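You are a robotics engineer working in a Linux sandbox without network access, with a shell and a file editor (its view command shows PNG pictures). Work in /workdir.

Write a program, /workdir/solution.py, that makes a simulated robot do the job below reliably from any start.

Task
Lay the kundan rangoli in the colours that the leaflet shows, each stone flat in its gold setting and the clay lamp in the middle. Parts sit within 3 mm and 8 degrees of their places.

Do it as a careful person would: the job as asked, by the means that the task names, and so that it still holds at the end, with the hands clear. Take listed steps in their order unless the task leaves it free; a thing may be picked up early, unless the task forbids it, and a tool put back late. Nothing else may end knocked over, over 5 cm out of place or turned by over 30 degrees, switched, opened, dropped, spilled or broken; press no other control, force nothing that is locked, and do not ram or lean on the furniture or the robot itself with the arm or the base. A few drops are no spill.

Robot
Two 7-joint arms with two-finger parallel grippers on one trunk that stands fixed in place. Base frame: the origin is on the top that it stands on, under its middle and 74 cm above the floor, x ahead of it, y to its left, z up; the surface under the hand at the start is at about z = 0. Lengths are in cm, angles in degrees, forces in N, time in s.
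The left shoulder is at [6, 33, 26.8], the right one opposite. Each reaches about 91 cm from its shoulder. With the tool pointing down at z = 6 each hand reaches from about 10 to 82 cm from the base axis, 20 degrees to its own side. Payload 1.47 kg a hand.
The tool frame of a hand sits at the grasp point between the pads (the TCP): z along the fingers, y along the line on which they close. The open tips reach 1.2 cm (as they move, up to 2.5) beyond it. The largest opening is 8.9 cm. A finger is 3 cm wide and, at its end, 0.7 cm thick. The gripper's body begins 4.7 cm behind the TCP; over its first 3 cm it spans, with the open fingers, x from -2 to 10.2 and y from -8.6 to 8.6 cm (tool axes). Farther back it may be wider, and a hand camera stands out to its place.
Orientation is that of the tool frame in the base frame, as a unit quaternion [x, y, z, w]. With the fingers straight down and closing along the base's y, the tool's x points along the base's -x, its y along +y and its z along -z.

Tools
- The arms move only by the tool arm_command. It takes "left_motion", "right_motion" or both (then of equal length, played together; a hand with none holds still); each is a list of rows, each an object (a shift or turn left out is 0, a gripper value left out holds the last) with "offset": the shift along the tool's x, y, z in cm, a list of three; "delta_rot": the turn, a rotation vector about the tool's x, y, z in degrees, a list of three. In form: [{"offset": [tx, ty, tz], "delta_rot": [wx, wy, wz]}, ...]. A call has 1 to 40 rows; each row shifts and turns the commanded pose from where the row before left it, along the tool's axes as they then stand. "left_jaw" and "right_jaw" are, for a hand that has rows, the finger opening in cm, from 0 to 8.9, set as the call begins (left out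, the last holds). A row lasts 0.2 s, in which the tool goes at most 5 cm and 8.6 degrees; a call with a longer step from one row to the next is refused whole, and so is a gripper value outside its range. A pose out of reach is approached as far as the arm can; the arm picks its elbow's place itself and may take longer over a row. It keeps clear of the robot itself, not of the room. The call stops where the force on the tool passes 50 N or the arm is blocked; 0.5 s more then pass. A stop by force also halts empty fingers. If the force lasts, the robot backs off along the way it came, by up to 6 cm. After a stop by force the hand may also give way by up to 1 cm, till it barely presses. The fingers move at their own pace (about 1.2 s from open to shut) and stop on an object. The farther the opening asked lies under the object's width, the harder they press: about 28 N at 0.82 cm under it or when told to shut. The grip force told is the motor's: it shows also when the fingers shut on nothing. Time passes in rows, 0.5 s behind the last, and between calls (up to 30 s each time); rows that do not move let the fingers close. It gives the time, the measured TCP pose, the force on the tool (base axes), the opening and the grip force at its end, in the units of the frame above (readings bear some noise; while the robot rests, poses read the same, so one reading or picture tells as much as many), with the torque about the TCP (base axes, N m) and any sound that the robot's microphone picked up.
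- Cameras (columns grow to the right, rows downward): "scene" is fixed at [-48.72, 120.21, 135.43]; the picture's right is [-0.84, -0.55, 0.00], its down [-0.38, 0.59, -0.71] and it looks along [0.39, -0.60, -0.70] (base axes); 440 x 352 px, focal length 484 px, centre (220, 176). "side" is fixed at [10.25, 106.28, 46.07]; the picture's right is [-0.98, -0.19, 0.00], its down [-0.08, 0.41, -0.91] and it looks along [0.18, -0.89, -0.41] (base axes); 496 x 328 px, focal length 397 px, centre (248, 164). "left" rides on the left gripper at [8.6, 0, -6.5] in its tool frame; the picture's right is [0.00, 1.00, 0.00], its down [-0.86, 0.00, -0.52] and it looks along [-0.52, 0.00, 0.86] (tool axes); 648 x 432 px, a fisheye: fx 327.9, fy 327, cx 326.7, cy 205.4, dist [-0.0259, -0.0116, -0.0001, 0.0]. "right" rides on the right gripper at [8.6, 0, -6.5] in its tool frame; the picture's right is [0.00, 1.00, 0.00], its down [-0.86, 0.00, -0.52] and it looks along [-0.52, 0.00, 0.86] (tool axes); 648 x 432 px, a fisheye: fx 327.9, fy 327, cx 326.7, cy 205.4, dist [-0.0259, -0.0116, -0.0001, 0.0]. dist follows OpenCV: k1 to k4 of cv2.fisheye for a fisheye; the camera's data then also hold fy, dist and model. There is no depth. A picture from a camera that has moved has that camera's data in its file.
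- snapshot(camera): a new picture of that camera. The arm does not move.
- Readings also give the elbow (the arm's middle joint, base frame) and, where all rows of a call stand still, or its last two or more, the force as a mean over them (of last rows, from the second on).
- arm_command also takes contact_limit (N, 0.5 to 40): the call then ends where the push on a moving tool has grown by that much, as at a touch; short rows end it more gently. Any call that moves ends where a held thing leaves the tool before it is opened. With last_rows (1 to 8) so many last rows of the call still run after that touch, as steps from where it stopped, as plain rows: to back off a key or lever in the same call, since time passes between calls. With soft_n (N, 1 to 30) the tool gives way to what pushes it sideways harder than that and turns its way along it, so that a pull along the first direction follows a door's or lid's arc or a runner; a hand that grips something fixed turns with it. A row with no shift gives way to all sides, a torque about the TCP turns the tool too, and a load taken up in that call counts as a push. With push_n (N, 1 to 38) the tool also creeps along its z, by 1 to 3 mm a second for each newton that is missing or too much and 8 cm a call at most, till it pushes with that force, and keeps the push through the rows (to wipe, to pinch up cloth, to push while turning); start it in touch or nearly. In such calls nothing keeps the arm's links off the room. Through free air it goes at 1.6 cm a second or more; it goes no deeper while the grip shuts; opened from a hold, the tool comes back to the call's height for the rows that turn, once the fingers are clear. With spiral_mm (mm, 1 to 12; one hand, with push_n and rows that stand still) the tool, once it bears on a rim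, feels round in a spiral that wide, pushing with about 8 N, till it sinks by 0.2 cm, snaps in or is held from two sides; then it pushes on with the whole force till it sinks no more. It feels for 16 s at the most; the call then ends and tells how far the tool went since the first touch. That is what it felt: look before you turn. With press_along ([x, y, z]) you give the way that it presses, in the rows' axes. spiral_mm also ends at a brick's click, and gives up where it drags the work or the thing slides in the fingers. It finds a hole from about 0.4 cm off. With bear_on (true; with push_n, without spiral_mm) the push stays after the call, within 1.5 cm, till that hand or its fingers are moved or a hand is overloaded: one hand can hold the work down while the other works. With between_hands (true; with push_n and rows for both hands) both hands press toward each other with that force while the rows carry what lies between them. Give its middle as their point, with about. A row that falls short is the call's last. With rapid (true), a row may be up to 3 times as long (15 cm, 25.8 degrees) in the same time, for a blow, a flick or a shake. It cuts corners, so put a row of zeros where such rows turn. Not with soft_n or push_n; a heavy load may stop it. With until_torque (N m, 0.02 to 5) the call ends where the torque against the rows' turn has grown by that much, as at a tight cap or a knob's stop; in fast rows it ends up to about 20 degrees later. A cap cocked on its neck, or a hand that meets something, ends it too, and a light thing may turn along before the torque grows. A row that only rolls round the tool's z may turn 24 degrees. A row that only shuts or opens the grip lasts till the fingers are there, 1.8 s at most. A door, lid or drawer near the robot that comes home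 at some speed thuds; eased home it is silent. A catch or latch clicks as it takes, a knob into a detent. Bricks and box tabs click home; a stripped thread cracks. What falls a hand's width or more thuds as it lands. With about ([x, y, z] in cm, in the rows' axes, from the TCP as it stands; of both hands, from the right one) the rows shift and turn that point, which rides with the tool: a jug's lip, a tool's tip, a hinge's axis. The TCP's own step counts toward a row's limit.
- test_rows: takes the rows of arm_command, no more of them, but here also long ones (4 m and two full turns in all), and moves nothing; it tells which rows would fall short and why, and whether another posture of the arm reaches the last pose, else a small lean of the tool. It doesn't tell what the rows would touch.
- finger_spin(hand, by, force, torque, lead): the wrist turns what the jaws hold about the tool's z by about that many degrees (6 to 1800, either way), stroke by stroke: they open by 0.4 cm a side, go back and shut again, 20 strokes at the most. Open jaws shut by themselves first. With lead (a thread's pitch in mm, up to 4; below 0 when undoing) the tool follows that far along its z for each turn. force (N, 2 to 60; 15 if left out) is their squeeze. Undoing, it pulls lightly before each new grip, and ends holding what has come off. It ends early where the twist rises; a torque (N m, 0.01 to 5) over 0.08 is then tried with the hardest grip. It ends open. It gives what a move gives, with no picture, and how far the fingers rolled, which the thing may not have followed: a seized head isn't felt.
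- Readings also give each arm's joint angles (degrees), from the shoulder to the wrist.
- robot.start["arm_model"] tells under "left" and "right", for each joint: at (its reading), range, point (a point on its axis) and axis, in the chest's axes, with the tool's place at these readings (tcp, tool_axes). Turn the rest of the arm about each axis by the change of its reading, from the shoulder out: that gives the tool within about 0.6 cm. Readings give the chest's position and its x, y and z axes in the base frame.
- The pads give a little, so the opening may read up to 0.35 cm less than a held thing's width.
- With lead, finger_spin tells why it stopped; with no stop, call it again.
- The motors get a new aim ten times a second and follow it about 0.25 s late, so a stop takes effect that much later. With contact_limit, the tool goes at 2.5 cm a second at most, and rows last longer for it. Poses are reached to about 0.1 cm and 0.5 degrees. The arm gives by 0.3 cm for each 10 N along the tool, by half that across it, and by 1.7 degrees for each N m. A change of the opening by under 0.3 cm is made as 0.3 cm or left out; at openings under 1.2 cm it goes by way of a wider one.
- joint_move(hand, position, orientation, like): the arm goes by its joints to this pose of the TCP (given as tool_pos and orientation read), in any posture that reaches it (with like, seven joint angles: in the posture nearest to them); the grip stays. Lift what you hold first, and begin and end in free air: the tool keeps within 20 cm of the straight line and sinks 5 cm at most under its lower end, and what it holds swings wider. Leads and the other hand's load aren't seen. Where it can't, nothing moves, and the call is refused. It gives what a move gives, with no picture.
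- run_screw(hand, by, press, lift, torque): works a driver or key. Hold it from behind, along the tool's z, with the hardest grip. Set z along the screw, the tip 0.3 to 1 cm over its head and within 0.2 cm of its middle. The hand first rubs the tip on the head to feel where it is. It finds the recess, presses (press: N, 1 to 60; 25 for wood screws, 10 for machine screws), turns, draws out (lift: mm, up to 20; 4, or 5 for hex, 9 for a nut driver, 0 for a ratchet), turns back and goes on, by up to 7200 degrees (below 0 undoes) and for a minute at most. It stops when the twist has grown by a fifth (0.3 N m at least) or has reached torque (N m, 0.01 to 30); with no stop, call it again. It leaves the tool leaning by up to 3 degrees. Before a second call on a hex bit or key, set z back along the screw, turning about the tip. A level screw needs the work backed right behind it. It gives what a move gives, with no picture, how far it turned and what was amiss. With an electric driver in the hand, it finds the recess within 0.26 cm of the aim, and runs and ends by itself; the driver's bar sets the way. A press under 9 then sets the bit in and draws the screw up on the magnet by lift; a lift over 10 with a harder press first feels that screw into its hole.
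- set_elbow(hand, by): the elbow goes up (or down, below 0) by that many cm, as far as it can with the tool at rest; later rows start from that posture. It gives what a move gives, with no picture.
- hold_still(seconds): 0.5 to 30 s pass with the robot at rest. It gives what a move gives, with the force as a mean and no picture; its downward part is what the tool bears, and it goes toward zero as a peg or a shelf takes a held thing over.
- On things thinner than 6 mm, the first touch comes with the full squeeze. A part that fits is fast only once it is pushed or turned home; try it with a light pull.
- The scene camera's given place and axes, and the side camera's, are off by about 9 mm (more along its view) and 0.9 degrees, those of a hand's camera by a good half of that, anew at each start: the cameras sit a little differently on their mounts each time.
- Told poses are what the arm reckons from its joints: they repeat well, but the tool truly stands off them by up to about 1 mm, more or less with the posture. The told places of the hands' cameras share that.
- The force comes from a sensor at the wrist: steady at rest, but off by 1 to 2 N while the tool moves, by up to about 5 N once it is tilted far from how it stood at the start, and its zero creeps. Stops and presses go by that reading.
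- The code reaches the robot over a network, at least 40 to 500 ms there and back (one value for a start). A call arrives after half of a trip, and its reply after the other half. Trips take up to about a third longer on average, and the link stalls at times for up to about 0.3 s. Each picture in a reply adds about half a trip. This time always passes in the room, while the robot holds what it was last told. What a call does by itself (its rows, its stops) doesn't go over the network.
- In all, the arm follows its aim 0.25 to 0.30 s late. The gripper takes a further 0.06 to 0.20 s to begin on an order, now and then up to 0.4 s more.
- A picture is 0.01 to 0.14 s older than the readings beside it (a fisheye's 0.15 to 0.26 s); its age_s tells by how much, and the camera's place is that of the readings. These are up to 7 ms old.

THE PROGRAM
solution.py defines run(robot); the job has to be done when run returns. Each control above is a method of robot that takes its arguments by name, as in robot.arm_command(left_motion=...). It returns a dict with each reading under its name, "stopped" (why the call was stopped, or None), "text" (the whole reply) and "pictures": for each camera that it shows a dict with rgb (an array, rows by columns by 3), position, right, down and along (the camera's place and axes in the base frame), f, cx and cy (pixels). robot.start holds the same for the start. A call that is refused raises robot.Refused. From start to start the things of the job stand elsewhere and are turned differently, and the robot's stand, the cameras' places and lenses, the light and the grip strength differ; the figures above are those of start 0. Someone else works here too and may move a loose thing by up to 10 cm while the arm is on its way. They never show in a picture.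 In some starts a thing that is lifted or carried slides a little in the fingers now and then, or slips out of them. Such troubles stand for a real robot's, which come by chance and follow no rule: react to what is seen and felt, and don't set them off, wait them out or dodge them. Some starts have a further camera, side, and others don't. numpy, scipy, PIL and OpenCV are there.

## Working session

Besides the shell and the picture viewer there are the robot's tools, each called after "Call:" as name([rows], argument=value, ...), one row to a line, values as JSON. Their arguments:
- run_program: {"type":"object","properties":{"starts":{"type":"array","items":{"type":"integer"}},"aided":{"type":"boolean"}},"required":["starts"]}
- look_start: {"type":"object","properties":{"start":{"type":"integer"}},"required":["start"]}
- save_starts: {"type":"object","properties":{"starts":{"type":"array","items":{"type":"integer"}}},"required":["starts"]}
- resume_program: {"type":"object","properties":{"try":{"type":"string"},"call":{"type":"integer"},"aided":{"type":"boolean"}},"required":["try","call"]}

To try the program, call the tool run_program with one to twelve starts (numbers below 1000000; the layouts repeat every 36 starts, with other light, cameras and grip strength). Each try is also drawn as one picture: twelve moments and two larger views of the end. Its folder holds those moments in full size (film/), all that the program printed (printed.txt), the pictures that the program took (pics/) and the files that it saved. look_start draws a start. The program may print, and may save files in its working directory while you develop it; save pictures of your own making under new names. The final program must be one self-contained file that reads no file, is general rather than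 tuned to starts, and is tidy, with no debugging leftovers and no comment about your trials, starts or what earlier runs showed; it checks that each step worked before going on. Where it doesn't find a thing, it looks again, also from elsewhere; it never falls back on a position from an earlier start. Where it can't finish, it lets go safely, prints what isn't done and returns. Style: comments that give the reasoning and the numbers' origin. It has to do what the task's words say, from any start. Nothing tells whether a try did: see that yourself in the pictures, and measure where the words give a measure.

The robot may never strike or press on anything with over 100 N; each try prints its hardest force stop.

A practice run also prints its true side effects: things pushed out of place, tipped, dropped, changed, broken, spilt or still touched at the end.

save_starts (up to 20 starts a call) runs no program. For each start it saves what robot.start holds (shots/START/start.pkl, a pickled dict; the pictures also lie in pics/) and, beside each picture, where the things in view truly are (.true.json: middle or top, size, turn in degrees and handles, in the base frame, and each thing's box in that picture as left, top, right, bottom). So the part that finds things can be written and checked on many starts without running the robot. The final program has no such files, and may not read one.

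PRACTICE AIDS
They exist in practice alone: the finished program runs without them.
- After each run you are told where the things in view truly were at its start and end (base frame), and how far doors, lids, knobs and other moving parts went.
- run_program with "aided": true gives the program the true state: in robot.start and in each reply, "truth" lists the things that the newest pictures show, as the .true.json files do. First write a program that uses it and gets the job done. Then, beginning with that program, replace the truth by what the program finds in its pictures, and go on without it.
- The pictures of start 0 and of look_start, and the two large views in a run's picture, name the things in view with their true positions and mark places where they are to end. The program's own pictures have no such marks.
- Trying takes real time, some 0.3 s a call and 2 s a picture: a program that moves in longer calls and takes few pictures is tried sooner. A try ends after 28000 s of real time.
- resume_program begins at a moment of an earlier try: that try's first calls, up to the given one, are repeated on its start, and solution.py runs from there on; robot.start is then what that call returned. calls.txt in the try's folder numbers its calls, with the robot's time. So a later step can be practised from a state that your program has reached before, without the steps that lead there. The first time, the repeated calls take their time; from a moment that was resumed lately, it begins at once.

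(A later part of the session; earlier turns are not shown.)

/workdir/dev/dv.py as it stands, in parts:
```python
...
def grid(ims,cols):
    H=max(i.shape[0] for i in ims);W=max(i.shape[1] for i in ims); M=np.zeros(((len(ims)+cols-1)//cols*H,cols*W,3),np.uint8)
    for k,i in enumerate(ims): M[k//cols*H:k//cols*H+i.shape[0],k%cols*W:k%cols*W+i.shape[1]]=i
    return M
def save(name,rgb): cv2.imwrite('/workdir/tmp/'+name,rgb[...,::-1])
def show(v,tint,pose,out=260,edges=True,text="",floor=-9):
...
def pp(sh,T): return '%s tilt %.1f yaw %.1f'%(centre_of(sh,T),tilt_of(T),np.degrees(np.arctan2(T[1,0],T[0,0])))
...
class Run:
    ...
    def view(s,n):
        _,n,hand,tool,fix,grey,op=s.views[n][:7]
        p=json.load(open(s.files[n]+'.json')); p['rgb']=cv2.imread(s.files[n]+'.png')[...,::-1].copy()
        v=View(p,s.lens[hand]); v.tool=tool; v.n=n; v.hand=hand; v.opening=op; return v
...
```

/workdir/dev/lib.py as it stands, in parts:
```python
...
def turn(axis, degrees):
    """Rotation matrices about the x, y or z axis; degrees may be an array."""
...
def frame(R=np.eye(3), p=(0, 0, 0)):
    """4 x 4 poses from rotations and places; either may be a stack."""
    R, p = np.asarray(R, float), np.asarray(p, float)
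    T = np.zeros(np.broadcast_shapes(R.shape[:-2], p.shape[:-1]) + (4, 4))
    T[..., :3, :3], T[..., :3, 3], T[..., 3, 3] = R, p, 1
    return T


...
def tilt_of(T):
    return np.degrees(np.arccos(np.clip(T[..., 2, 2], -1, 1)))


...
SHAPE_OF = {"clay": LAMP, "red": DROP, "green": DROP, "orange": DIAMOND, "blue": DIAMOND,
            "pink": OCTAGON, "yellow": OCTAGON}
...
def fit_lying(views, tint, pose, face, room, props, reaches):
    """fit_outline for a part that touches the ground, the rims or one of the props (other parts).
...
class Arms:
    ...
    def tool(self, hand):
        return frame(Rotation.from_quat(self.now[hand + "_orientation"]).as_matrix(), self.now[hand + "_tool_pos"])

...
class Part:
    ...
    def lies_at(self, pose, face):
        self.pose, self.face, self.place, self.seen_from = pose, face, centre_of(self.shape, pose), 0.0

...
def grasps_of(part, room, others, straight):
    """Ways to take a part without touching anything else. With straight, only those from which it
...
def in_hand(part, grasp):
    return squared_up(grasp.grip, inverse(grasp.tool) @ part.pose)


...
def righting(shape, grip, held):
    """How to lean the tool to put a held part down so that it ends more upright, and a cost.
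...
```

```bash
cd /workdir && grep -nE "would meet|REFUSED|out of reach" -B3 runs/011_start29/log.txt | grep -E "grasp|would|REFUSED|reach" | cut -c1-200; grep -E "would meet" -r runs/011_start29/calls.txt | head -3 | cut -c1-400; awk '/\[ 756 /,0' runs/011_start29/log.txt | cut -c1-190
```

```text
119-[ 157  339]   grasp left straight tool [15.07 38.69  3.4 ] tilt 16 open 4.4 cost 52 q [  58.  -28.  -63.  160.  151.  -55. -154.] cpu 0.2
121:[ 161  346]     arm_command left at [16.   38.68  9.27] w 4.37 F [0.2, 0.6, 0.5]  ['left hand out of reach, approached as far as the arm can: row 3 (row 3: the arm would meet'] 
321-[ 409  837]   grasp left straight tool [14.97 38.57  3.37] tilt 16 open 4.4 cost 52 q [  58.  -28.  -62.  160.  151.  -55. -154.] cpu 0.2
323:[ 414  848]     arm_command left at [16.   38.56  9.75] w 4.41 F [-0.1, 0.7, 0.4]  ['left hand out of reach, approached as far as the arm can: row 2 (row 2: the arm would meet'] 
327-[ 420  856]   grasp left straight tool [15.07 38.6   3.4 ] tilt 16 open 4.4 cost 52 q [  58.  -28.  -63.  160.  151.  -55. -154.] cpu 0.2
329:[ 425  864]     arm_command left at [15.82 38.62  8.98] w 4.41 F [-0.1, 0.8, 0.6]  ['left hand out of reach, approached as far as the arm can: row 4 (row 4: the arm would meet'] 
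359-[ 463  926]   grasp left straight tool [15.03 38.61  3.37] tilt 16 open 4.4 cost 52 q [  58.  -28.  -63.  160.  151.  -55. -154.] cpu 0.2
361:[ 468  937]     arm_command left at [15.85 38.65  9.04] w 4.33 F [-0.2, 0.7, 0.2]  ['left hand out of reach, approached as far as the arm can: row 4 (row 4: the arm would meet'] 
365-[ 475  946]   grasp left straight tool [15.05 38.65  3.34] tilt 16 open 4.4 cost 52 q [  58.  -28.  -63.  160.  151.  -55. -154.] cpu 0.2
367:[ 479  953]     arm_command left at [15.83 38.63  8.91] w 4.33 F [-0.2, 0.5, 0.5]  ['left hand out of reach, approached as far as the arm can: row 4 (row 4: the arm would meet'] 
380-[ 500  985]   grasp left straight tool [15.06 38.62  3.4 ] tilt 16 open 4.4 cost 52 q [  58.  -28.  -63.  160.  151.  -55. -154.] cpu 0.2
382:[ 505  997]     arm_command left at [15.84 38.68  9.03] w 4.33 F [0.0, 0.7, 0.4]  ['left hand out of reach, approached as far as the arm can: row 4 (row 4: the arm would meet'] 
387-[ 512 1005]   grasp left straight tool [15.05 38.65  3.35] tilt 16 open 4.4 cost 52 q [  58.  -28.  -63.  160.  151.  -55. -154.] cpu 0.2
389:[ 517 1014]     arm_command left at [15.75 38.64  8.86] w 4.33 F [0.1, 0.9, 0.3]  ['left hand out of reach, approached as far as the arm can: row 4 (row 4: the arm would meet'] 
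[ 756 1468]   plate 756 [ 0.    0.   -0.01]
[ 756 1468]   seated 756 yellow octagon 270 off [-0.05  0.13  0.  ] turn 1.2 score 0.66 TRUE d=[-0.03 -0.    0.06] yaw -180.0 tilt 0
[ 756 1468] == handle pink octagon [ 14.28 -44.04   1.  ] setbacks 0 seen 9 True
[ 760 1478]   lying pink [758, 760] [ 15.13 -44.28   1.04] tilt 180.0 yaw -15.6 face 1 score 0.84 props 0 cpu 0.3 TRUE d=[-0.07  0.02  0.04] yaw -148.0 tilt 180
[ 760 1478]   lying yellow [758, 760] [ 15.47 -48.81   1.05] tilt 0.0 yaw -16.8 face 0 score 0.76 props 0 cpu 0.3 
[ 760 1478]   grasp right ASIDE tool [ 15.11 -44.26   3.36] tilt 24 open 3.6 cost 271 q [-55. -31.  10. 166.   1.  69. -10.] cpu 2.4
[ 762 1484]   refit 762 [ 15.16 -44.31   1.05] tilt 179.9 yaw -15.1 score 0.89 TRUE d=[-0.04 -0.01  0.05] yaw -148.0 tilt 180
[ 763 1489]     arm_command right at [ 15.11 -44.26   3.33] w 3.49 F [0.4, -0.3, 0.0]   
[ 764 1489]   refit 764 [ 15.16 -44.3    1.04] tilt 179.9 yaw -14.9 score 0.67 TRUE d=[-0.04  0.    0.04] yaw -148.0 tilt 180
[ 765 1493]     arm_command right at [ 16.65 -45.45  10.72] w 2.52 F [0.5, -0.1, 0.0]   
[ 765 1493]   put aside
[ 767 1495]   set down [ 24.03 -39.07   1.9 ] tilt 180.0 yaw -7.5 tool [ 23.96 -39.03   4.21] tilt 24
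[ 768 1501]     arm_command right at [ 24.   -39.09   4.24] w 2.52 F [0.5, -0.5, 0.6] STOP:in row 26 (right hand): the force on the tool changed by as mu  
[ 769 1505]     arm_command right at [ 25.16 -39.71  10.17] w 4.51 F [0.2, -0.3, -0.2]   
[ 769 1505] == handle pink octagon [ 24.08 -39.14   1.93] setbacks 0 seen 12 True
[ 773 1513]   lying pink [771, 773] [ 24.1  -39.18   2.01] tilt 180.0 yaw 38.3 face 1 score 0.74 props 0 cpu 0.3 TRUE d=[-0.    0.02  0.11] yaw -142.0 tilt 180
[ 773 1513]   grasp right ASIDE tool [ 24.44 -40.38   4.52] tilt 48 open 3.6 cost 197 q [-21.   2. -29. 141.  19.  83.  14.] cpu 2.4
[ 776 1520]   refit 776 [ 24.07 -39.17   1.97] tilt 179.9 yaw 37.9 score 0.93 TRUE d=[-0.03  0.03  0.07] yaw -142.0 tilt 180
[ 777 1526]     arm_command right at [ 24.43 -40.29   4.46] w 3.59 F [0.4, -0.5, -0.3]   
[ 778 1526]   refit 778 [ 24.06 -39.13   1.94] tilt 179.9 yaw 38.0 score 0.80 TRUE d=[-0.04  0.07  0.04] yaw -142.0 tilt 180
[ 779 1530]     arm_command right at [ 25.56 -44.62  11.36] w 2.48 F [0.5, -0.3, -0.8]   
[ 779 1530]   put aside
[ 780 1533]     joint_move right at [ 29.62 -42.81  10.54] w 1.6 F [0.5, -0.2, -0.5] STOP:(right hand): the held thing left the tool; the commanded pose  OFF 122 [-29.   2. -21. 141.  19.  8
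[ 780 1533]   !! SETBACK the arm did not arrive: stopped (right hand): the held thing left the tool; the commanded pose is now the measured one (fit 0.80)
[ 780 1533]   put aside
[ 780 1533]   !! SETBACK the pink octagon is not in the fingers (fit 0.80)
[ 782 1535]   new part pink octagon [ 37.66 -45.88   1.  ] 25
[ 784 1538] == handle pink octagon [ 37.66 -45.88   1.  ] setbacks 0 seen 2 True
[ 788 1542]   lying pink [786, 788] [ 37.67 -45.65   1.11] tilt 179.9 yaw 49.3 face 1 score 0.73 props 0 cpu 0.3 TRUE d=[-0.03  0.05  0.11] yaw -131.0 tilt 180
[ 788 1542]   grasp right ASIDE tool [ 37.39 -46.51   2.88] tilt 0 open 3.6 cost 264 q [-19. -12.  -4. 153.  -1.  39.  86.] cpu 2.3
[ 790 1548]   refit 790 [ 37.68 -45.69   1.1 ] tilt 180.0 yaw 49.6 score 0.84 TRUE d=[-0.02  0.01  0.1 ] yaw -131.0 tilt 180
[ 791 1553]     arm_command right at [ 37.41 -46.48   2.81] w 3.59 F [0.1, 0.6, -0.5]   
[ 792 1553]   refit 792 [ 37.67 -45.7    1.09] tilt 179.9 yaw 49.7 score 0.77 TRUE d=[-0.03 -0.    0.09] yaw -131.0 tilt 180
[ 793 1557]     arm_command right at [ 37.37 -46.51  10.15] w 2.48 F [0.3, 0.4, -0.3]   
[ 793 1557]   put aside
[ 795 1560]   set down [ 40.03 -39.07   1.9 ] tilt 179.8 yaw 67.5 tool [ 40.03 -39.89   3.6 ] tilt 0
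[ 796 1566]     arm_command right at [ 40.14 -39.93   3.73] w 2.48 F [0.4, 0.3, 0.1] STOP:in row 26 (right hand): the force on the tool changed by as mu  
[ 797 1570]     arm_command right at [ 40.03 -39.9    9.85] w 4.51 F [0.3, 0.3, 0.0]   
[ 797 1570] == handle pink octagon [ 40.14 -39.11   2.03] setbacks 0 seen 5 True
[ 801 1576]   lying pink [799, 801] [ 40.16 -39.07   2.  ] tilt 180.0 yaw 67.1 face 1 score 0.77 props 0 cpu 0.3 TRUE d=[0.06 0.03 0.1 ] yaw -113.0 tilt 180
[ 801 1576]   grasp right ASIDE tool [ 41.03 -39.96   4.51] tilt 48 open 3.6 cost 197 q [-20.  31.  -6.  99.  17.  97.  14.] cpu 2.4
[ 803 1582]   refit 803 [ 40.13 -39.08   1.97] tilt 179.9 yaw 67.0 score 0.91 TRUE d=[0.03 0.02 0.07] yaw -113.0 tilt 180
[ 804 1588]     arm_command right at [ 41.08 -39.98   4.56] w 3.59 F [0.6, -1.0, -0.1]   
[ 805 1588]   refit 805 [ 40.12 -39.07   1.96] tilt 179.9 yaw 67.0 score 0.76 TRUE d=[0.02 0.03 0.06] yaw -113.0 tilt 180
[ 806 1592]     arm_command right at [ 44.1  -43.09  11.25] w 2.48 F [0.7, -1.0, -0.5]   
[ 806 1592]   put aside
[ 808 1597]   set down [ 46.07 -35.14   2.24] tilt 108.0 yaw -142.7 tool [ 47.11 -36.94   4.32] tilt 24
[ 809 1604]     arm_command right at [ 47.05 -36.97   4.32] w 2.48 F [-0.1, -0.5, 0.4] STOP:in row 27 (right hand): the force on the tool changed by as mu  
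[ 810 1607]     arm_command right at [ 47.67 -38.14  10.21] w 4.47 F [0.8, -0.1, -0.5]   
[ 810 1607] == handle pink octagon [ 46.01 -35.18   2.24] setbacks 0 seen 7 True
[ 814 1612]   lying pink [812, 814] [ 46.29 -35.58   2.22] tilt 90.0 yaw 29.9 face 2 score 0.84 props 0 cpu 0.3 TRUE d=[-0.01  0.02  0.02] yaw 30.0 tilt 90
[ 814 1612]   grasp right ASIDE tool [ 45.66 -34.48   3.94] tilt 40 open 3.6 cost 63 q [ 33.  -4. -15. 151. -65.  46. -50.] cpu 1.1
[ 817 1617]   refit 817 [ 46.29 -35.56   2.2 ] tilt 90.0 yaw 29.7 score 0.85 TRUE d=[-0.01  0.04  0.  ] yaw 30.0 tilt 90
[ 818 1622]     arm_command right at [ 45.69 -34.49   3.91] w 3.59 F [-0.5, 0.8, -0.6]   
[ 819 1622]   refit 819 [ 46.3  -35.58   2.19] tilt 90.0 yaw 29.8 score 0.79 TRUE d=[-0.    0.02 -0.01] yaw 30.0 tilt 90
[ 820 1626]     arm_command right at [ 44.07 -31.79  10.32] w 2.48 F [0.1, 1.1, -0.7]   
[ 820 1626]   put aside
[ 822 1632]   set down [ 40.03 -27.03   2.28] tilt 26.0 yaw -114.7 tool [ 40.03 -26.04   4.17] tilt 24
[ 823 1638]     arm_command right at [ 40.05 -26.01   4.18] w 2.48 F [-0.1, 1.0, -0.2] STOP:in row 25 (right hand): the force on the tool changed by as mu  
[ 824 1642]     arm_command right at [ 39.97 -24.6   10.15] w 4.51 F [0.2, 0.5, -0.6]   
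[ 824 1642] == handle pink octagon [ 40.04 -27.     2.29] setbacks 0 seen 9 True
[ 828 1649]   lying pink [826, 828] [ 40.15 -26.02   1.95] tilt 0.0 yaw 19.0 face 0 score 0.82 props 0 cpu 0.3 TRUE d=[-0.05 -0.02  0.05] yaw 154.0 tilt 0
[ 828 1649]   grasp right straight tool [ 40.15 -26.02   4.01] tilt 0 open 3.6 cost 13 q [ 16. -11.  -5. 152.  -1.  39. -74.] cpu 0.9
[ 830 1652]   refit 830 [ 40.16 -26.01   1.97] tilt 0.0 yaw 19.0 score 0.88 TRUE d=[-0.04 -0.01  0.07] yaw 154.0 tilt 0
[ 831 1656]     arm_command right at [ 40.19 -25.94   4.01] w 3.59 F [0.3, 0.7, -0.6]   
[ 832 1656]   refit 832 [ 40.16 -25.96   2.04] tilt 0.1 yaw 18.9 score 0.95 TRUE d=[-0.04  0.04  0.14] yaw 154.0 tilt 0
[ 833 1660]     arm_command right at [ 40.23 -25.96  10.46] w 2.48 F [0.7, 0.6, -1.0]   
[ 835 1662]   held 835 d [0.02 0.04 0.  ] pitch -0.2 score 0.66 TRUE d=[-0.07  0.1   0.2 ] yaw 150.0 tilt 0
[ 835 1662]   plate 835 [-0.01  0.    0.05]
[ 836 1666]     arm_command right at [45.18 -9.15  5.8 ] w 2.48 F [0.8, 0.6, -0.7]   
[ 837 1666]   held 837 d [0.04 0.04 0.  ] pitch -0.4 score 0.67 TRUE d=[-0.06  0.11  0.16] yaw 150.0 tilt 0
[ 837 1666]   plate 837 [0.   0.02 0.04]
[ 838 1669]     arm_command right at [45.13 -9.08  4.95] w 2.48 F [0.6, 0.7, -0.6] STOP:in row 14 (right hand): the force on the tool changed by as mu  
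[ 839 1669]   touch 839 height 0.06 xy [0.01 0.  ] turn [0.02 0.02 0.07]
[ 839 1669]   held 839 d [0.07 0.03 0.  ] pitch 0.2 score 0.41 TRUE d=[0.   0.09 0.15] yaw 150.0 tilt 0
[ 839 1669]   !! SETBACK the pink octagon has moved in the fingers (fit 0.41)
[ 839 1669]   put aside
[ 842 1674]   set down [ 42.03 -23.07   1.9 ] tilt 0.1 yaw 22.5 tool [ 42.03 -23.05   3.91] tilt 0
[ 843 1681]     arm_command right at [ 42.05 -23.01   4.03] w 2.48 F [0.6, 0.2, -0.2] STOP:in row 25 (right hand): the force on the tool changed by as mu  
[ 844 1684]     arm_command right at [ 42.   -23.01   9.99] w 4.51 F [0.9, 0.7, -0.7]   
[ 844 1684] == handle yellow octagon [ 15.47 -48.81   1.05] setbacks 0 seen 16 True
[ 848 1692]   lying yellow [846, 848] [ 15.48 -48.81   1.  ] tilt 0.0 yaw -60.7 face 0 score 0.80 props 0 cpu 0.3 
[ 848 1692]   grasp right straight tool [ 15.46 -48.62   3.41] tilt 16 open 3.6 cost 36 q [-66. -33.   1. 167.   6.  61.  14.] cpu 0.7
[ 850 1697]   refit 850 [ 15.48 -48.82   1.  ] tilt 0.1 yaw -60.8 score 0.90 
[ 851 1701]     arm_command right at [ 15.48 -48.64   3.36] w 3.59 F [0.5, 0.1, -0.7]   
[ 852 1701]   refit 852 [ 15.48 -48.83   1.01] tilt 0.1 yaw -61.4 score 0.77 
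[ 853 1706]     arm_command right at [ 15.54 -49.96  10.91] w 2.52 F [0.8, 0.4, -0.9]   
[ 856 1709]   held 856 d [-0.02  0.03  0.  ] pitch 0.9 score 0.81 TRUE d=[-0.11 -0.   -0.01] yaw -76.0 tilt 0
[ 856 1709]   plate 856 [ 0.06 -0.04 -0.09]
[ 857 1712]     arm_command right at [23.71  3.21  6.09] w 2.52 F [0.7, 0.0, -0.4]   
[ 858 1712]   held 858 d [-0.03  0.03 -0.  ] pitch -0.4 score 0.79 TRUE d=[-0.02  0.01  0.06] yaw -76.0 tilt 0
[ 858 1712]   plate 858 [0.06 0.02 0.11]
[ 859 1715]     arm_command right at [23.67  3.19  5.46] w 2.52 F [0.4, 0.2, -0.5] STOP:in row 13 (right hand): the force on the tool changed by as mu  
[ 860 1715]   touch 860 height 0.14 xy [-0.07  0.03] turn [-0.11 -0.03  0.12]
[ 860 1715]   held 860 d [-0.03  0.03  0.  ] pitch -0.4 score 0.78 TRUE d=[-0.08 -0.01  0.09] yaw -76.0 tilt 0
[ 861 1718]     arm_command right at [23.91  3.21  5.7 ] w 2.52 F [0.3, -0.1, 0.1] STOP:in row 9 (right hand): the force on the tool changed by as muc  
[ 862 1718]   touch 862 height 0.38 xy [0.09 0.02] turn [ 0.24 -0.21 -0.47]
[ 862 1718]   held 862 d [-0.01  0.02 -0.  ] pitch -1.3 score 0.74 TRUE d=[-0.04 -0.01  0.04] yaw -76.0 tilt 0
[ 863 1722]     arm_command right at [23.63  3.25  5.19] w 2.52 F [0.8, 0.1, -0.2] STOP:in row 16 (right hand): the force on the tool changed by as mu  
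[ 864 1722]   touch 864 height -0.14 xy [-0.04  0.03] turn [-0.04 -0.02  0.12]
[ 864 1722]   held 864 d [-0.02  0.03 -0.  ] pitch -0.6 score 0.81 TRUE d=[-0.03 -0.01  0.01] yaw -76.0 tilt 0
[ 865 1726]     arm_command right at [24.22  3.1  10.23] w 3.53 F [0.9, -0.2, -0.4]   
[ 866 1726]   plate 866 [ 0.05 -0.04  0.01]
[ 866 1726]   seated 866 yellow octagon 150 off [ 0.04  0.02 -0.  ] turn 0.4 score 0.74 TRUE d=[-0.02 -0.03  0.06] yaw -76.0 tilt 0
[ 866 1726] == handle yellow octagon [25.12 24.6   1.9 ] setbacks 0 seen 83 True
[ 872 1738]   lying yellow [870, 872] [25.08 24.59  1.92] tilt 0.0 yaw -41.6 face 0 score 0.91 props 0 cpu 0.3 TRUE d=[-0.02 -0.01  0.02] yaw 4.0 tilt 0
[ 872 1738]   grasp left straight tool [25.4  24.48  4.15] tilt 8 open 3.6 cost 25 q [ 27. -35.  -4. 169.  -2.  54.   6.] cpu 0.5
[ 874 1743]   refit 874 [25.08 24.58  1.91] tilt 0.0 yaw -41.1 score 0.91 TRUE d=[-0.02 -0.02  0.01] yaw 4.0 tilt 0
[ 875 1747]     arm_command left at [25.48 24.47  4.21] w 3.53 F [0.1, 0.9, 0.0]   
[ 876 1747]   refit 876 [25.12 24.57  1.95] tilt 0.1 yaw -40.8 score 0.88 TRUE d=[ 0.02 -0.03  0.05] yaw 4.0 tilt 0
[ 877 1751]     arm_command left at [25.89 24.36 10.63] w 2.48 F [0.0, 0.8, -0.1]   
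[ 879 1754]   held 879 d [-0.01  0.02  0.  ] pitch -0.3 score 0.69 TRUE d=[-0.01 -0.07  0.03] yaw 76.0 tilt 0
[ 879 1754]   plate 879 [ 0.03 -0.03  0.05]
[ 880 1757]     arm_command left at [45.37  3.46  6.06] w 2.48 F [0.3, 0.1, 0.0]   
[ 881 1757]   held 881 d [ 0.    0.01 -0.  ] pitch -1.0 score 0.75 TRUE d=[-0.06 -0.04  0.1 ] yaw 75.0 tilt 0
[ 881 1757]   plate 881 [ 0.03 -0.05  0.04]
[ 882 1761]     arm_command left at [45.39  3.4   5.1 ] w 2.48 F [0.4, 0.2, 0.5] STOP:in row 17 (left hand): the force on the tool changed by as muc  
[ 883 1761]   touch 883 height -0.05 xy [ 0.   -0.01] turn [0.01 0.03 0.12]
[ 883 1761]   held 883 d [-0.02  0.02  0.  ] pitch -0.2 score 0.59 TRUE d=[-0.05  0.02  0.04] yaw 75.0 tilt 0
[ 884 1766]     arm_command left at [45.66  3.57 10.1 ] w 3.53 F [0.3, 0.3, -0.1]   
[ 885 1766]   plate 885 [ 0.03 -0.04  0.04]
[ 885 1766]   seated 885 yellow octagon 30 off [0.06 0.11 0.  ] turn 3.1 score 0.63 TRUE d=[-0.08  0.09  0.06] yaw 75.0 tilt 0
[ 885 1766] == handle pink octagon [44.99 33.04  1.95] setbacks 0 seen 122 True
[ 888 1774]     joint_move left at [45.98 31.4  10.91] w 3.53 F [-0.1, 0.7, -0.4]   OFF 15 [  3.  -6.  -6. 145.  -1.  41. 118.] [ -4.  -2.   6. 141.   0.  41. -58.] [ 12.  -2.  -9. 141.  -1.
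[ 889 1774]   lying pink [887, 889] [45.   33.07  1.98] tilt 0.0 yaw -39.1 face 0 score 0.82 props 0 cpu 0.3 
[ 889 1774]   grasp left straight tool [45.   33.07  4.04] tilt 0 open 3.6 cost 13 q [  12.   -3.  -12.  144.   -1.   39. -106.] cpu 0.8
[ 891 1777]   refit 891 [44.99 33.06  1.99] tilt 0.0 yaw -39.1 score 0.95 
[ 892 1782]     arm_command left at [45.03 33.07  4.02] w 3.49 F [0.2, 0.6, -0.1]   
[ 893 1782]   refit 893 [44.99 33.05  2.  ] tilt 0.0 yaw -39.2 score 0.92 
[ 894 1785]     arm_command left at [45.   33.11 10.42] w 2.48 F [0.3, 0.6, -0.3]   
[ 896 1787]   held 896 d [0.01 0.01 0.  ] pitch 0.7 score 0.71 
[ 896 1787]   plate 896 [ 0.02 -0.02  0.01]
[ 897 1790]     arm_command left at [34.55  9.32  5.78] w 2.48 F [0.1, 0.6, -0.3]   
[ 898 1790]   held 898 d [0.03 0.01 0.  ] pitch 0.3 score 0.68 
[ 898 1790]   plate 898 [ 0.02 -0.08  0.03]
[ 899 1794]     arm_command left at [34.48  9.27  4.95] w 2.48 F [0.4, 0.7, 0.2] STOP:in row 15 (left hand): the force on the tool changed by as muc  
[ 900 1794]   touch 900 height 0.02 xy [0.02 0.04] turn [-0.46 -0.17  0.32]
[ 900 1794]   held 900 d [0.01 0.   0.  ] pitch 0.4 score 0.63 
Traceback (most recent call last):
  File "solution.py", line 2022, in run
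    try: _run(_R(robot))
         ~~~~^^^^^^^^^^^
  File "solution.py", line 1919, in run
    stage()
    ~~~~~^^
  File "solution.py", line 1901, in work
    self.do_step(shape)
    ~~~~~~~~~~~~^^^^^^^
  File "solution.py", line 1886, in do_step
    if not self.attempt(self.handle, part, part.tint in wanted):
           ~~~~~~~~~~~~^^^^^^^^^^^^^^^^^^^^^^^^^^^^^^^^^^^^^^^^
  File "solution.py", line 1849, in attempt
    step(*arguments)
    ~~~~^^^^^^^^^^^^
  File "solution.py", line 1974, in g
    c = time.process_time(); r = f(*a, **k)
                                 ~^^^^^^^^^
  File "solution.py", line 1841, in handle
    self.lay()
    ~~~~~~~~^^
  File "solution.py", line 1719, in lay
    self.let_go(self.room.plate @ seat, 0, 1.0)
    ~~~~~~~~~~~^^^^^^^^^^^^^^^^^^^^^^^^^^^^^^^^
  File "solution.py", line 1747, in let_go
    self.arms.rise(self.hand, self.arms.opening(self.hand) + wider)
    ~~~~~~~~~~~~~~^^^^^^^^^^^^^^^^^^^^^^^^^^^^^^^^^^^^^^^^^^^^^^^^^
  File "solution.py", line 1093, in rise
    self.command(hand, rows, jaw)
    ~~~~~~~~~~~~^^^^^^^^^^^^^^^^^
  File "solution.py", line 1076, in command
    self.now = self.robot.arm_command(**{hand + "_motion": rows}, **options)
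               ~~~~~~~~~~~~~~~~~~~~~~^^^^^^^^^^^^^^^^^^^^^^^^^^^^^^^^^^^^^^^
  File "solution.py", line 1941, in g
    if _S['n'] > _LIMIT: raise _Abort()
                         ^^^^^^^^^^^^^^
<run_path>._Abort
[ 901 1794] END laid 14 loose [('green', array([14.97, 38.65,  0.98])), ('pink', array([10.5 , 21.72,  1.  ])), ('green', array([37.58, 19.35,  1.9 ])), ('pink', array([ 42.05, -23.03,   2.0
```

```bash
cd /workdir && cat dev/dv.py dev/ed.py; grep -E "touch|seated|DOUBT" runs/011_start29/log.txt | cut -c1-150
```

```text
from lib import *
import pickle,sys
np.set_printoptions(suppress=True,precision=2,linewidth=170)
def grid(ims,cols):
    H=max(i.shape[0] for i in ims);W=max(i.shape[1] for i in ims); M=np.zeros(((len(ims)+cols-1)//cols*H,cols*W,3),np.uint8)
    for k,i in enumerate(ims): M[k//cols*H:k//cols*H+i.shape[0],k%cols*W:k%cols*W+i.shape[1]]=i
    return M
def save(name,rgb): cv2.imwrite('/workdir/tmp/'+name,rgb[...,::-1])
def show(v,tint,pose,out=260,edges=True,text="",floor=-9):
    sh=SHAPE_OF[tint]; c=v.project(centre_of(sh,pose)); h=(sh.radius+.8)*328/np.linalg.norm(centre_of(sh,pose)-v.eye); k=out/(2*h)
    g=np.linspace(-h,h,out); uv=np.stack(np.meshgrid(g,g),-1)+c
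    im=cv2.remap(v.picture['rgb'],uv.astype(np.float32),None,cv2.INTER_CUBIC); im=(255*(im/255.)**.75).astype(np.uint8)
    p,px,n=outline_of(v,sh,pose,floor)
    if len(p):
        o,cl=edge_offsets(v,tint,px,n,2.5)
        for a,b,w in zip(px,px+n*o[:,None],cl):
            cv2.circle(im,tuple(((a-c+h)*k*16).astype(int)),12,(0,255,255),-1,cv2.LINE_AA,4)
            if edges and w>.2: cv2.circle(im,tuple(((b-c+h)*k*16).astype(int)),8,(255,0,255),-1,cv2.LINE_AA,4)
    cv2.putText(im,text,(3,14),0,.45,(255,255,255))
    return im
def old():
    d=pickle.load(open('/workdir/runs/005_start0/data.pkl','rb')); p=np.load('/workdir/tmp/p_005_start0.npy'); L={h:Lens() for h in HANDS}
    L['left'].fix=p[6:16]; L['right'].fix=p[16:26]; L['left'].grey=np.array([1.2,.99,.81]); L['right'].grey=np.array([1.2,.99,.81]); V=[]
    for e in d['log']:
        if e['cam'] in L: v=View(e['rep']['pictures'][e['cam']],L[e['cam']]); v.tag=e['tag']; v.hand=e['cam']; V.append(v)
    return V,L
def pp(sh,T): return '%s tilt %.1f yaw %.1f'%(centre_of(sh,T),tilt_of(T),np.degrees(np.arctan2(T[1,0],T[0,0])))
import json,glob
class Run:
    def __init__(s,name):
        s.dir=glob.glob('/workdir/runs/%s*'%name)[0]; d=pickle.load(open(s.dir+'/log.pkl','rb')); s.log=d['log']; s.plate=d['plate']
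        s.room=Room(s.plate); vars(s.room).update(d['room']); s.views={e[1]:e for e in s.log if e[0]=='view'}
        s.lens={}; fs=sorted((f[:-4] for f in glob.glob(s.dir+'/pics/*.png') if '/000_' not in f),key=lambda f:int(f.split('/')[-1].split('_')[0])); s.files=dict(zip(sorted(s.views)[::-1],fs[::-1]))
        for e in s.views.values(): L=Lens(); L.fix=e[4]; L.grey=e[5]; s.lens[e[2]]=L
    def view(s,n):
        _,n,hand,tool,fix,grey,op=s.views[n][:7]
        p=json.load(open(s.files[n]+'.json')); p['rgb']=cv2.imread(s.files[n]+'.png')[...,::-1].copy()
        v=View(p,s.lens[hand]); v.tool=tool; v.n=n; v.hand=hand; v.opening=op; return v
    def held(s,n): return [e for e in s.log if e[0]=='held' and e[1]==n]
def sub(f,a,b,n=1):
    f='/workdir/src/'+f; s=open(f).read(); assert s.count(a)>=1,(f,a); assert n==0 or s.count(a)==n,(f,a,s.count(a)); open(f,'w').write(s.replace(a,b))
def cut(f,a,b,new):
    f='/workdir/src/'+f; s=open(f).read(); i=s.index(a); j=s.index(b,i) if b else len(s); open(f,'w').write(s[:i]+new+s[j:])
[ 106  248]   touch 106 height -0.01 xy [0. 0.] turn [ 0.18  0.13 -0.35]
[ 108  251]   seated 108 clay lamp 0 off [0.02 0.05 0.  ] turn 0.1 score 0.67 
[ 124  280]   touch 124 height -0.02 xy [0.03 0.03] turn [-0.19  0.05 -0.34]
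[ 126  283]   seated 126 red drop 270 off [-0.    0.11 -0.  ] turn 0.1 score 0.80 TRUE d=[-0.04 -0.03  0.06] yaw -89.0 tilt 0
[ 141  313]   touch 141 height -0.05 xy [-0.04 -0.01] turn [-0.01 -0.16 -0.16]
[ 143  317]   seated 143 red drop 30 off [-0.01 -0.01 -0.  ] turn 0.3 score 0.88 TRUE d=[-0.03 -0.    0.06] yaw 30.0 tilt 0
[ 179  378]   touch 179 height -0.02 xy [ 0.01 -0.03] turn [-0.2   0.39  0.18]
[ 181  382]   seated 181 red drop 150 off [ 0.05 -0.02 -0.  ] turn 0.5 score 0.90 TRUE d=[-0.07 -0.01  0.06] yaw 150.0 tilt 0
[ 449  903]   touch 449 height -0.09 xy [0.01 0.04] turn [ 0.21 -0.2  -0.16]
[ 451  907]   seated 451 green drop 210 off [ 0.16  0.08 -0.  ] turn 0.4 score 0.73 TRUE d=[-0.06  0.04  0.06] yaw -150.0 tilt 0
[ 632 1238]   touch 632 height -0.01 xy [-0.05  0.02] turn [-0.05  0.1   0.08]
[ 634 1242]   seated 634 blue diamond 60 off [-0.03  0.   -0.  ] turn 0.2 score 0.93 TRUE d=[-0.09  0.01  0.06] yaw -120.0 tilt 0
[ 649 1272]   touch 649 height 0.21 xy [ 0.04 -0.03] turn [-0.03 -0.37  0.17]
[ 651 1275]   touch 651 height 0.25 xy [ 0.06 -0.03] turn [-0.04  0.11 -0.35]
[ 653 1278]   touch 653 height -0.05 xy [-0.05 -0.02] turn [-0.04  0.11  0.18]
[ 655 1282]   seated 655 orange diamond 240 off [-0.02 -0.06  0.  ] turn 0.5 score 0.60 TRUE d=[-0.09  0.03  0.06] yaw 60.0 tilt 0
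[ 672 1315]   touch 672 height -0.02 xy [0.01 0.01] turn [0.17 0.04 0.03]
[ 674 1319]   seated 674 orange diamond 0 off [ 0.04 -0.04  0.  ] turn 0.8 score 0.72 TRUE d=[-0.02  0.03  0.06] yaw 0.0 tilt 0
[ 689 1346]   touch 689 height 0.10 xy [0.   0.05] turn [0.33 0.28 0.19]
[ 691 1350]   seated 691 blue diamond 180 off [0.02 0.02 0.  ] turn 0.0 score 0.97 TRUE d=[-0.06  0.01  0.06] yaw 180.0 tilt 0
[ 706 1376]   touch 706 height -0.03 xy [-0.    0.01] turn [ 0.06  0.12 -0.12]
[ 708 1380]   seated 708 blue diamond 300 off [ 0.01 -0.08 -0.  ] turn 0.4 score 0.77 TRUE d=[-0.07  0.04  0.06] yaw 120.0 tilt 0
[ 737 1430]   touch 737 height -0.05 xy [0.01 0.03] turn [-0.09  0.14  0.15]
[ 739 1434]   seated 739 orange diamond 120 off [-0.06  0.07  0.  ] turn 2.3 score 0.64 TRUE d=[-0.01 -0.    0.06] yaw 120.0 tilt 0
[ 754 1464]   touch 754 height -0.15 xy [-0.02  0.01] turn [ 0.17  0.36 -0.09]
[ 756 1468]   seated 756 yellow octagon 270 off [-0.05  0.13  0.  ] turn 1.2 score 0.66 TRUE d=[-0.03 -0.    0.06] yaw -180.0 tilt 0
[ 839 1669]   touch 839 height 0.06 xy [0.01 0.  ] turn [0.02 0.02 0.07]
[ 860 1715]   touch 860 height 0.14 xy [-0.07  0.03] turn [-0.11 -0.03  0.12]
[ 862 1718]   touch 862 height 0.38 xy [0.09 0.02] turn [ 0.24 -0.21 -0.47]
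[ 864 1722]   touch 864 height -0.14 xy [-0.04  0.03] turn [-0.04 -0.02  0.12]
[ 866 1726]   seated 866 yellow octagon 150 off [ 0.04  0.02 -0.  ] turn 0.4 score 0.74 TRUE d=[-0.02 -0.03  0.06] yaw -76.0 tilt 0
[ 883 1761]   touch 883 height -0.05 xy [ 0.   -0.01] turn [0.01 0.03 0.12]
[ 885 1766]   seated 885 yellow octagon 30 off [0.06 0.11 0.  ] turn 3.1 score 0.63 TRUE d=[-0.08  0.09  0.06] yaw 75.0 tilt 0
[ 900 1794]   touch 900 height 0.02 xy [0.02 0.04] turn [-0.46 -0.17  0.32]
```

```bash
cd /workdir && awk '/\[ 317 /,/\[ 402 /' runs/011_start29/log.txt | cut -c1-190; cd dev && cat > t1.py <<'E'
from dv import *
R=Run('011_start29')
ly=[e for e in R.log if e[0]=='lying']
ims=[]
for n in (54,64,151,200,206,402,592,598):
    e=[e for e in ly if e[1]<n and e[5][0] is not None][-1]
    v=R.view(n); tint=e[3]; pose,face,sc=e[5]
    c,s=fit_lying([v],tint,pose,face,R.room,[],(4,2.5))
    print(n,tint,face,pp(SHAPE_OF[tint],pose),'->',pp(SHAPE_OF[tint],c),'%.2f'%s)
    ims+=[show(v,tint,pose,text=str(n)),show(v,tint,c)]
save('a.png',grid(ims,4))
E
python3 t1.py
```

```text
[ 317  664]     arm_command left at [38.15 19.04  9.82] w 5.31 F [-0.2, 0.6, -0.2]   
[ 317  664] == handle green drop [37.72 18.7   1.91] setbacks 0 seen 26 True
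[ 321  669]   lying green [319, 321] [37.67 18.67  1.92] tilt 179.9 yaw -149.7 face 1 score 0.86 props 0 cpu 0.6 TRUE d=[-0.03 -0.03  0.02] yaw -150.0 tilt 180
[ 321  669]   grasp left ASIDE tool [38.22 18.99  4.  ] tilt 0 open 4.4 cost 255 q [ 24. -10.  -1. 151.  -0.  39.  54.] cpu 0.7
[ 323  672]   refit 323 [37.67 18.68  1.91] tilt 180.0 yaw -149.8 score 0.83 TRUE d=[-0.03 -0.02  0.01] yaw -150.0 tilt 180
[ 324  676]     arm_command left at [38.19 19.02  3.95] w 4.41 F [-0.2, 0.6, 0.3]   
[ 325  676]   refit 325 [37.7  18.69  1.92] tilt 179.7 yaw -149.8 score 0.82 TRUE d=[ 0.   -0.01  0.02] yaw -150.0 tilt 180
[ 326  680]     arm_command left at [38.21 18.98 10.4 ] w 2.39 F [-0.2, 0.8, -0.2] STOP:in row 13 (left hand): the held thing left the tool; the comma  
[ 326  680]   !! SETBACK the green drop is not in the fingers (fit 0.82)
[ 328  682]   new part green drop [37.74 18.91  1.9 ] 25
[ 330  683] == handle green drop [37.71 18.87  1.9 ] setbacks 0 seen 2 True
[ 334  687]   lying green [332, 334] [37.67 18.71  1.9 ] tilt 180.0 yaw -151.4 face 1 score 0.85 props 0 cpu 0.6 TRUE d=[-0.03  0.01 -0.  ] yaw -151.0 tilt 180
[ 334  687]   grasp left ASIDE tool [38.23 19.01  3.97] tilt 0 open 4.4 cost 255 q [  14.  -10.   10.  151.    3.   39. -130.] cpu 0.7
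[ 336  691]   refit 336 [37.66 18.71  1.89] tilt 180.0 yaw -151.3 score 0.65 TRUE d=[-0.04  0.01 -0.01] yaw -151.0 tilt 180
[ 337  695]     arm_command left at [38.27 19.02  3.94] w 4.41 F [-0.1, 0.7, 0.2]   
[ 338  695]   refit 338 [37.63 18.7   1.92] tilt 179.7 yaw -151.6 score 0.80 TRUE d=[-0.07  0.    0.02] yaw -151.0 tilt 180
[ 339  699]     arm_command left at [38.18 19.03 10.41] w 3.28 F [-0.3, 0.5, -0.5]   
[ 339  699]   put aside
[ 341  701]   set down [37.85 18.61  1.91] tilt 179.6 yaw -120.0 tool [38.2  19.22  3.9 ] tilt 0
[ 342  708]     arm_command left at [38.26 19.18  3.91] w 3.28 F [-0.1, 0.5, 0.3] STOP:in row 27 (left hand): the force on the tool changed by as muc  
[ 343  712]     arm_command left at [38.19 19.24  9.84] w 5.31 F [0.0, 0.9, 0.0]   
[ 343  712] == handle green drop [37.89 18.57  1.92] setbacks 0 seen 5 True
[ 347  717]   lying green [345, 347] [37.91 18.62  1.91] tilt 179.9 yaw -120.6 face 1 score 0.88 props 0 cpu 0.7 TRUE d=[ 0.01 -0.08  0.01] yaw -120.0 tilt 180
[ 347  717]   grasp left ASIDE tool [38.24 19.17  3.99] tilt 0 open 4.4 cost 255 q [ 20. -10.   3. 151.   1.  39. -98.] cpu 0.8
[ 349  722]   refit 349 [37.9  18.63  1.9 ] tilt 179.9 yaw -120.6 score 0.70 TRUE d=[-0.   -0.07 -0.  ] yaw -120.0 tilt 180
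[ 350  727]     arm_command left at [38.22 19.17  3.99] w 4.41 F [-0.5, 0.9, 0.2]   
[ 351  727]   refit 351 [37.89 18.61  1.92] tilt 179.7 yaw -120.6 score 0.77 TRUE d=[-0.01 -0.09  0.02] yaw -120.0 tilt 180
[ 352  731]     arm_command left at [38.17 19.15 10.56] w 3.28 F [-0.5, 0.3, -0.3]   
[ 352  731]   put aside
[ 354  733]   set down [38.03 18.56  1.91] tilt 179.7 yaw -90.0 tool [38.03 19.22  3.97] tilt 0
[ 355  740]     arm_command left at [37.98 19.24  4.02] w 3.28 F [-0.2, 0.5, 0.5] STOP:in row 25 (left hand): the force on the tool changed by as muc  
[ 356  743]     arm_command left at [37.97 19.25  9.81] w 5.31 F [-0.3, 0.5, 0.1]   
[ 356  743] == handle green drop [37.98 18.58  1.96] setbacks 0 seen 8 True
[ 360  748]   lying green [358, 360] [37.97 18.62  1.91] tilt 180.0 yaw -90.6 face 1 score 0.88 props 0 cpu 0.6 TRUE d=[-0.03  0.02  0.01] yaw -90.0 tilt 180
[ 360  748]   grasp left ASIDE tool [37.97 19.26  3.99] tilt 0 open 4.4 cost 255 q [ 12. -11.  12. 152.   4.  39. 110.] cpu 0.7
[ 362  751]   refit 362 [37.97 18.62  1.91] tilt 180.0 yaw -90.5 score 0.77 TRUE d=[-0.03  0.02  0.01] yaw -90.0 tilt 180
[ 363  755]     arm_command left at [37.99 19.24  3.95] w 4.41 F [0.2, 0.6, 0.4]   
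[ 364  755]   refit 364 [37.97 18.66  1.93] tilt 179.8 yaw -90.3 score 0.80 TRUE d=[-0.03  0.06  0.03] yaw -90.0 tilt 180
[ 365  759]     arm_command left at [37.91 19.23 10.46] w 3.28 F [-0.1, 0.5, -0.4]   
[ 365  759]   put aside
[ 367  761]   set down [38.21 18.61  1.91] tilt 179.5 yaw -60.0 tool [37.9  19.16  3.92] tilt 0
[ 368  768]     arm_command left at [37.91 19.14  3.95] w 3.28 F [-0.2, 0.6, 0.6] STOP:in row 26 (left hand): the force on the tool changed by as muc  
[ 369  772]     arm_command left at [37.81 19.19  9.84] w 5.31 F [0.1, 0.7, 0.1]   
[ 369  772] == handle green drop [38.23 18.58  1.95] setbacks 0 seen 11 True
[ 373  776]   lying green [371, 373] [38.23 18.56  1.9 ] tilt 180.0 yaw -59.7 face 1 score 0.81 props 0 cpu 0.6 TRUE d=[ 0.03 -0.04  0.  ] yaw -60.0 tilt 180
[ 373  776]   grasp left ASIDE tool [37.91 19.12  3.98] tilt 0 open 4.4 cost 254 q [ 33. -11. -10. 152.  -3.  39. -34.] cpu 0.8
[ 375  780]   !! SETBACK the green drop is no longer where it was (fit 0.28)
[ 375  780] == handle green drop [36.8  20.34  1.9 ] setbacks 1 seen 14 True
[ 379  783]   lying green [377, 379] [38.16 18.73  1.99] tilt 179.9 yaw -60.5 face 1 score 0.50 props 0 cpu 0.6 TRUE d=[-0.04  0.13  0.09] yaw -60.0 tilt 180
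[ 381  787]   lying green [377, 379, 381] [38.21 18.64  1.97] tilt 180.0 yaw -60.3 face 1 score 0.59 props 0 cpu 0.9 TRUE d=[0.01 0.04 0.07] yaw -60.0 tilt 180
[ 381  787]   grasp left ASIDE tool [37.89 19.2   3.7 ] tilt 0 open 4.4 cost 257 q [ 19. -11.   5. 152.   1.  39. 142.] cpu 0.7
[ 383  790]   refit 383 [38.24 18.56  1.94] tilt 179.9 yaw -60.0 score 0.77 TRUE d=[ 0.04 -0.04  0.04] yaw -60.0 tilt 180
[ 384  794]     arm_command left at [37.87 19.16  3.68] w 4.41 F [0.0, 0.7, 0.1]   
[ 385  794]   refit 385 [38.23 18.6   1.95] tilt 179.6 yaw -60.0 score 0.84 TRUE d=[ 0.03 -0.    0.05] yaw -60.0 tilt 180
[ 386  799]     arm_command left at [37.91 19.13 10.18] w 3.28 F [-0.3, 0.6, -0.4]   
[ 386  799]   put aside
[ 388  801]   set down [38.21 18.61  1.9 ] tilt 180.0 yaw -60.0 tool [37.89 19.18  3.64] tilt 0
[ 389  805]     arm_command left at [37.92 19.15  5.16] w 3.28 F [-0.4, 0.5, 0.3] STOP:in row 13 (left hand): the force on the tool changed by as muc  
[ 390  808]     arm_command left at [37.8  19.11  9.82] w 5.27 F [-0.1, 0.8, -0.2]   
[ 390  808] == handle green drop [38.25 18.59  3.42] setbacks 1 seen 17 True
[ 394  812]   lying green [392, 394] [38.13 18.76  1.89] tilt 179.9 yaw -60.5 face 1 score 0.81 props 0 cpu 0.7 TRUE d=[ 0.03 -0.04 -0.01] yaw -61.0 tilt 180
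[ 394  812]   grasp left ASIDE tool [37.82 19.31  3.97] tilt 0 open 4.4 cost 255 q [ 37. -11. -14. 152.  -4.  39. -34.] cpu 0.8
[ 396  816]   !! SETBACK the green drop is no longer where it was (fit 0.27)
[ 396  816] == handle green drop [14.63  9.75  0.99] setbacks 1 seen 21 True
[ 400  821]   lying green [398, 400] [14.63  9.74  0.98] tilt 0.0 yaw 154.4 face 0 score 0.82 props 0 cpu 0.6 TRUE d=[ 0.03  0.04 -0.02] yaw 155.0 tilt 0
[ 400  821]   grasp left straight tool [15.21  9.46  3.  ] tilt 0 open 4.4 cost 13 q [  67.  -33.    2.  170.    1.   43. -138.] cpu 0.2
[ 402  824]   !! SETBACK the green drop is not where it was measured (fit 0.48)
54 clay None [ 18.45 -28.66   2.02] tilt 26.0 yaw 2.1 -> [ 18.87 -28.35   2.22] tilt 26.3 yaw -1.1 0.50
64 clay None [ 18.4  -28.67   2.  ] tilt 24.8 yaw 2.1 -> [ 18.96 -28.37   2.28] tilt 25.2 yaw -33.5 0.45
151 green 0 [14.63  9.75  0.99] tilt 0.0 yaw 154.4 -> [14.78  9.66  0.89] tilt 0.1 yaw 152.0 0.40
200 green 0 [42.13 46.81  0.99] tilt 0.1 yaw 98.8 -> [42.15 46.63  0.89] tilt 0.0 yaw 97.8 0.41
206 green 0 [42.16 46.81  0.96] tilt 0.0 yaw 97.8 -> [42.22 46.6   0.88] tilt 0.0 yaw 99.3 0.40
402 green 0 [14.63  9.74  0.98] tilt 0.0 yaw 154.4 -> [14.8   9.62  0.88] tilt 0.1 yaw 153.8 0.36
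592 green 1 [38.21 18.58  1.92] tilt 180.0 yaw -60.0 -> [38.11 18.72  1.75] tilt 180.0 yaw -62.4 0.35
598 green 1 [38.22 18.59  1.9 ] tilt 180.0 yaw -60.0 -> [38.12 18.71  1.73] tilt 180.0 yaw -60.0 0.33
```

View /workdir/tmp/a.png

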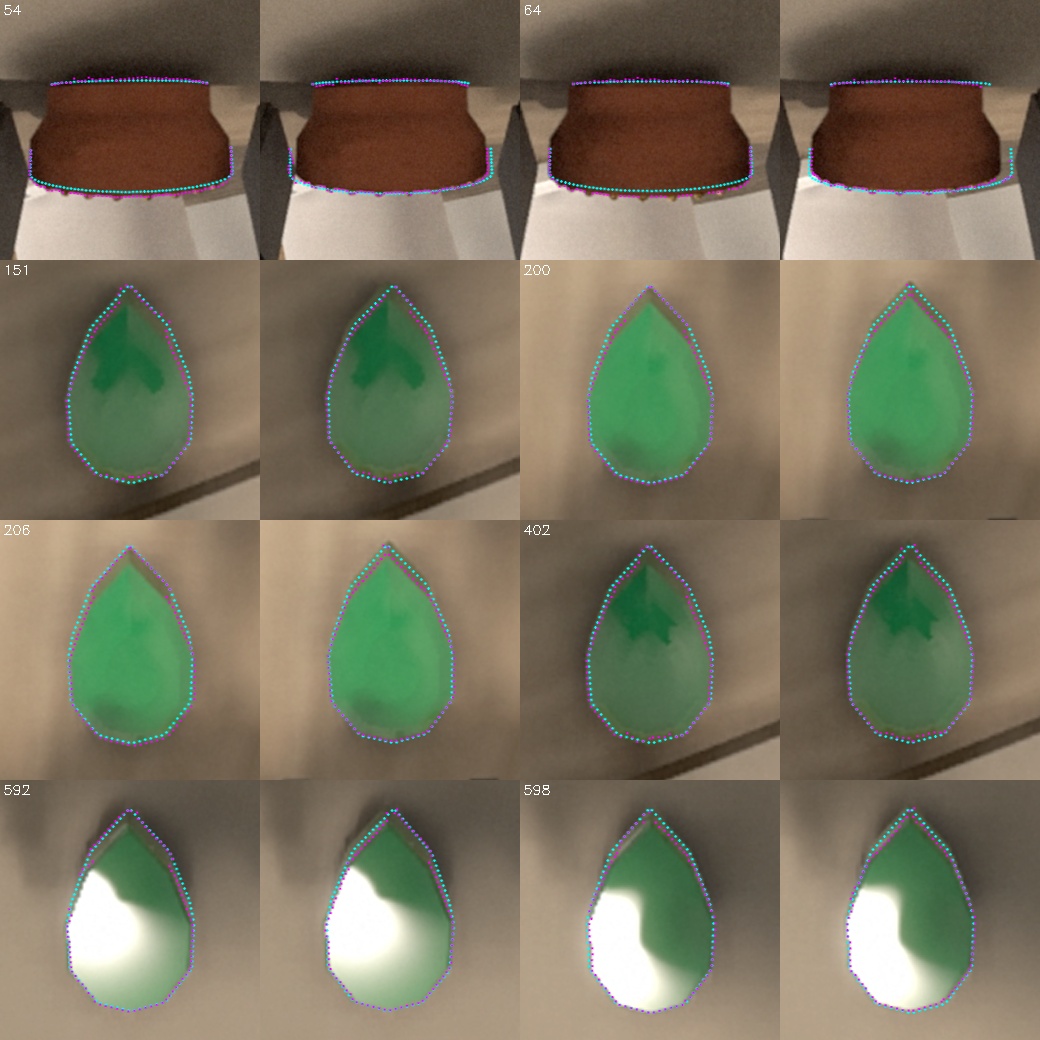

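```bash
cd /workdir/dev && cat > t2.py <<'E'
from dv import *
R=Run('011_start29'); room=R.room
for tint,yaw in (('green',0),('pink',0),('blue',0)):
  for place in ([37,25,0.9],[42,46,0]):
    sh=SHAPE_OF[tint]
    pose=frame(turn('z',yaw)@turn('x',180),np.array(place)+[0,0,2.0])
    p=Part(tint,pose[:3,3],0); p.lies_at(pose,1)
    gs=grasps_of(p,room,[],False)
    out=[]
    for g in gs:
        lean,c=righting(sh,g.grip,in_hand(p,g))
        T=frame(lean)@in_hand(p,g)
        out.append((g.cost+c,g.cost,c,g.grip.square,180-tilt_of(g.tool),180-tilt_of(frame(lean)),tilt_of(T),g.opening,g.tool[2,3]-place[2]))
    out.sort()
    print(tint,place,len(gs))
    for o in out[:3]+[o for o in out if not o[3]][:3]: print('  ',np.array(o,float))
E
python3 t2.py
```

```text
green [37, 25, 0.9] 220
   [254.44   4.44 250.     1.     0.     0.   180.     4.4    3.08]
   [254.44   4.44 250.     1.     0.     0.   180.     4.4    3.08]
   [261.26   9.26 252.     1.     8.     8.   180.     4.4    3.06]
   [274.44  24.44 250.     0.     0.     0.   180.     6.6    2.81]
   [274.44  24.44 250.     0.     0.     0.   180.     6.6    2.81]
   [278.02  34.02 244.     0.    40.    24.   116.     6.6    3.01]
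green [42, 46, 0] 220
   [254.44   4.44 250.     1.     0.     0.   180.     4.4    3.08]
   [254.44   4.44 250.     1.     0.     0.   180.     4.4    3.08]
   [261.26   9.26 252.     1.     8.     8.   180.     4.4    3.06]
   [274.44  24.44 250.     0.     0.     0.   180.     6.6    2.81]
   [274.44  24.44 250.     0.     0.     0.   180.     6.6    2.81]
   [278.02  34.02 244.     0.    40.    24.   116.     6.6    3.01]
pink [37, 25, 0.9] 702
   [254.44   4.44 250.     1.     0.     0.   180.     3.6    3.12]
   [254.44   4.44 250.     1.     0.     0.   180.     3.6    3.12]
   [254.44   4.44 250.     1.     0.     0.   180.     3.6    3.12]
pink [42, 46, 0] 702
   [254.44   4.44 250.     1.     0.     0.   180.     3.6    3.12]
   [254.44   4.44 250.     1.     0.     0.   180.     3.6    3.12]
   [254.44   4.44 250.     1.     0.     0.   180.     3.6    3.12]
blue [37, 25, 0.9] 352
   [254.44   4.44 250.     1.     0.     0.   180.     3.6    3.12]
   [254.44   4.44 250.     1.     0.     0.   180.     3.6    3.12]
   [254.44   4.44 250.     1.     0.     0.   180.     3.6    3.12]
blue [42, 46, 0] 351
   [254.44   4.44 250.     1.     0.     0.   180.     3.6    3.12]
   [254.44   4.44 250.     1.     0.     0.   180.     3.6    3.12]
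   [254.44   4.44 250.     1.     0.     0.   180.     3.6    3.12]
```

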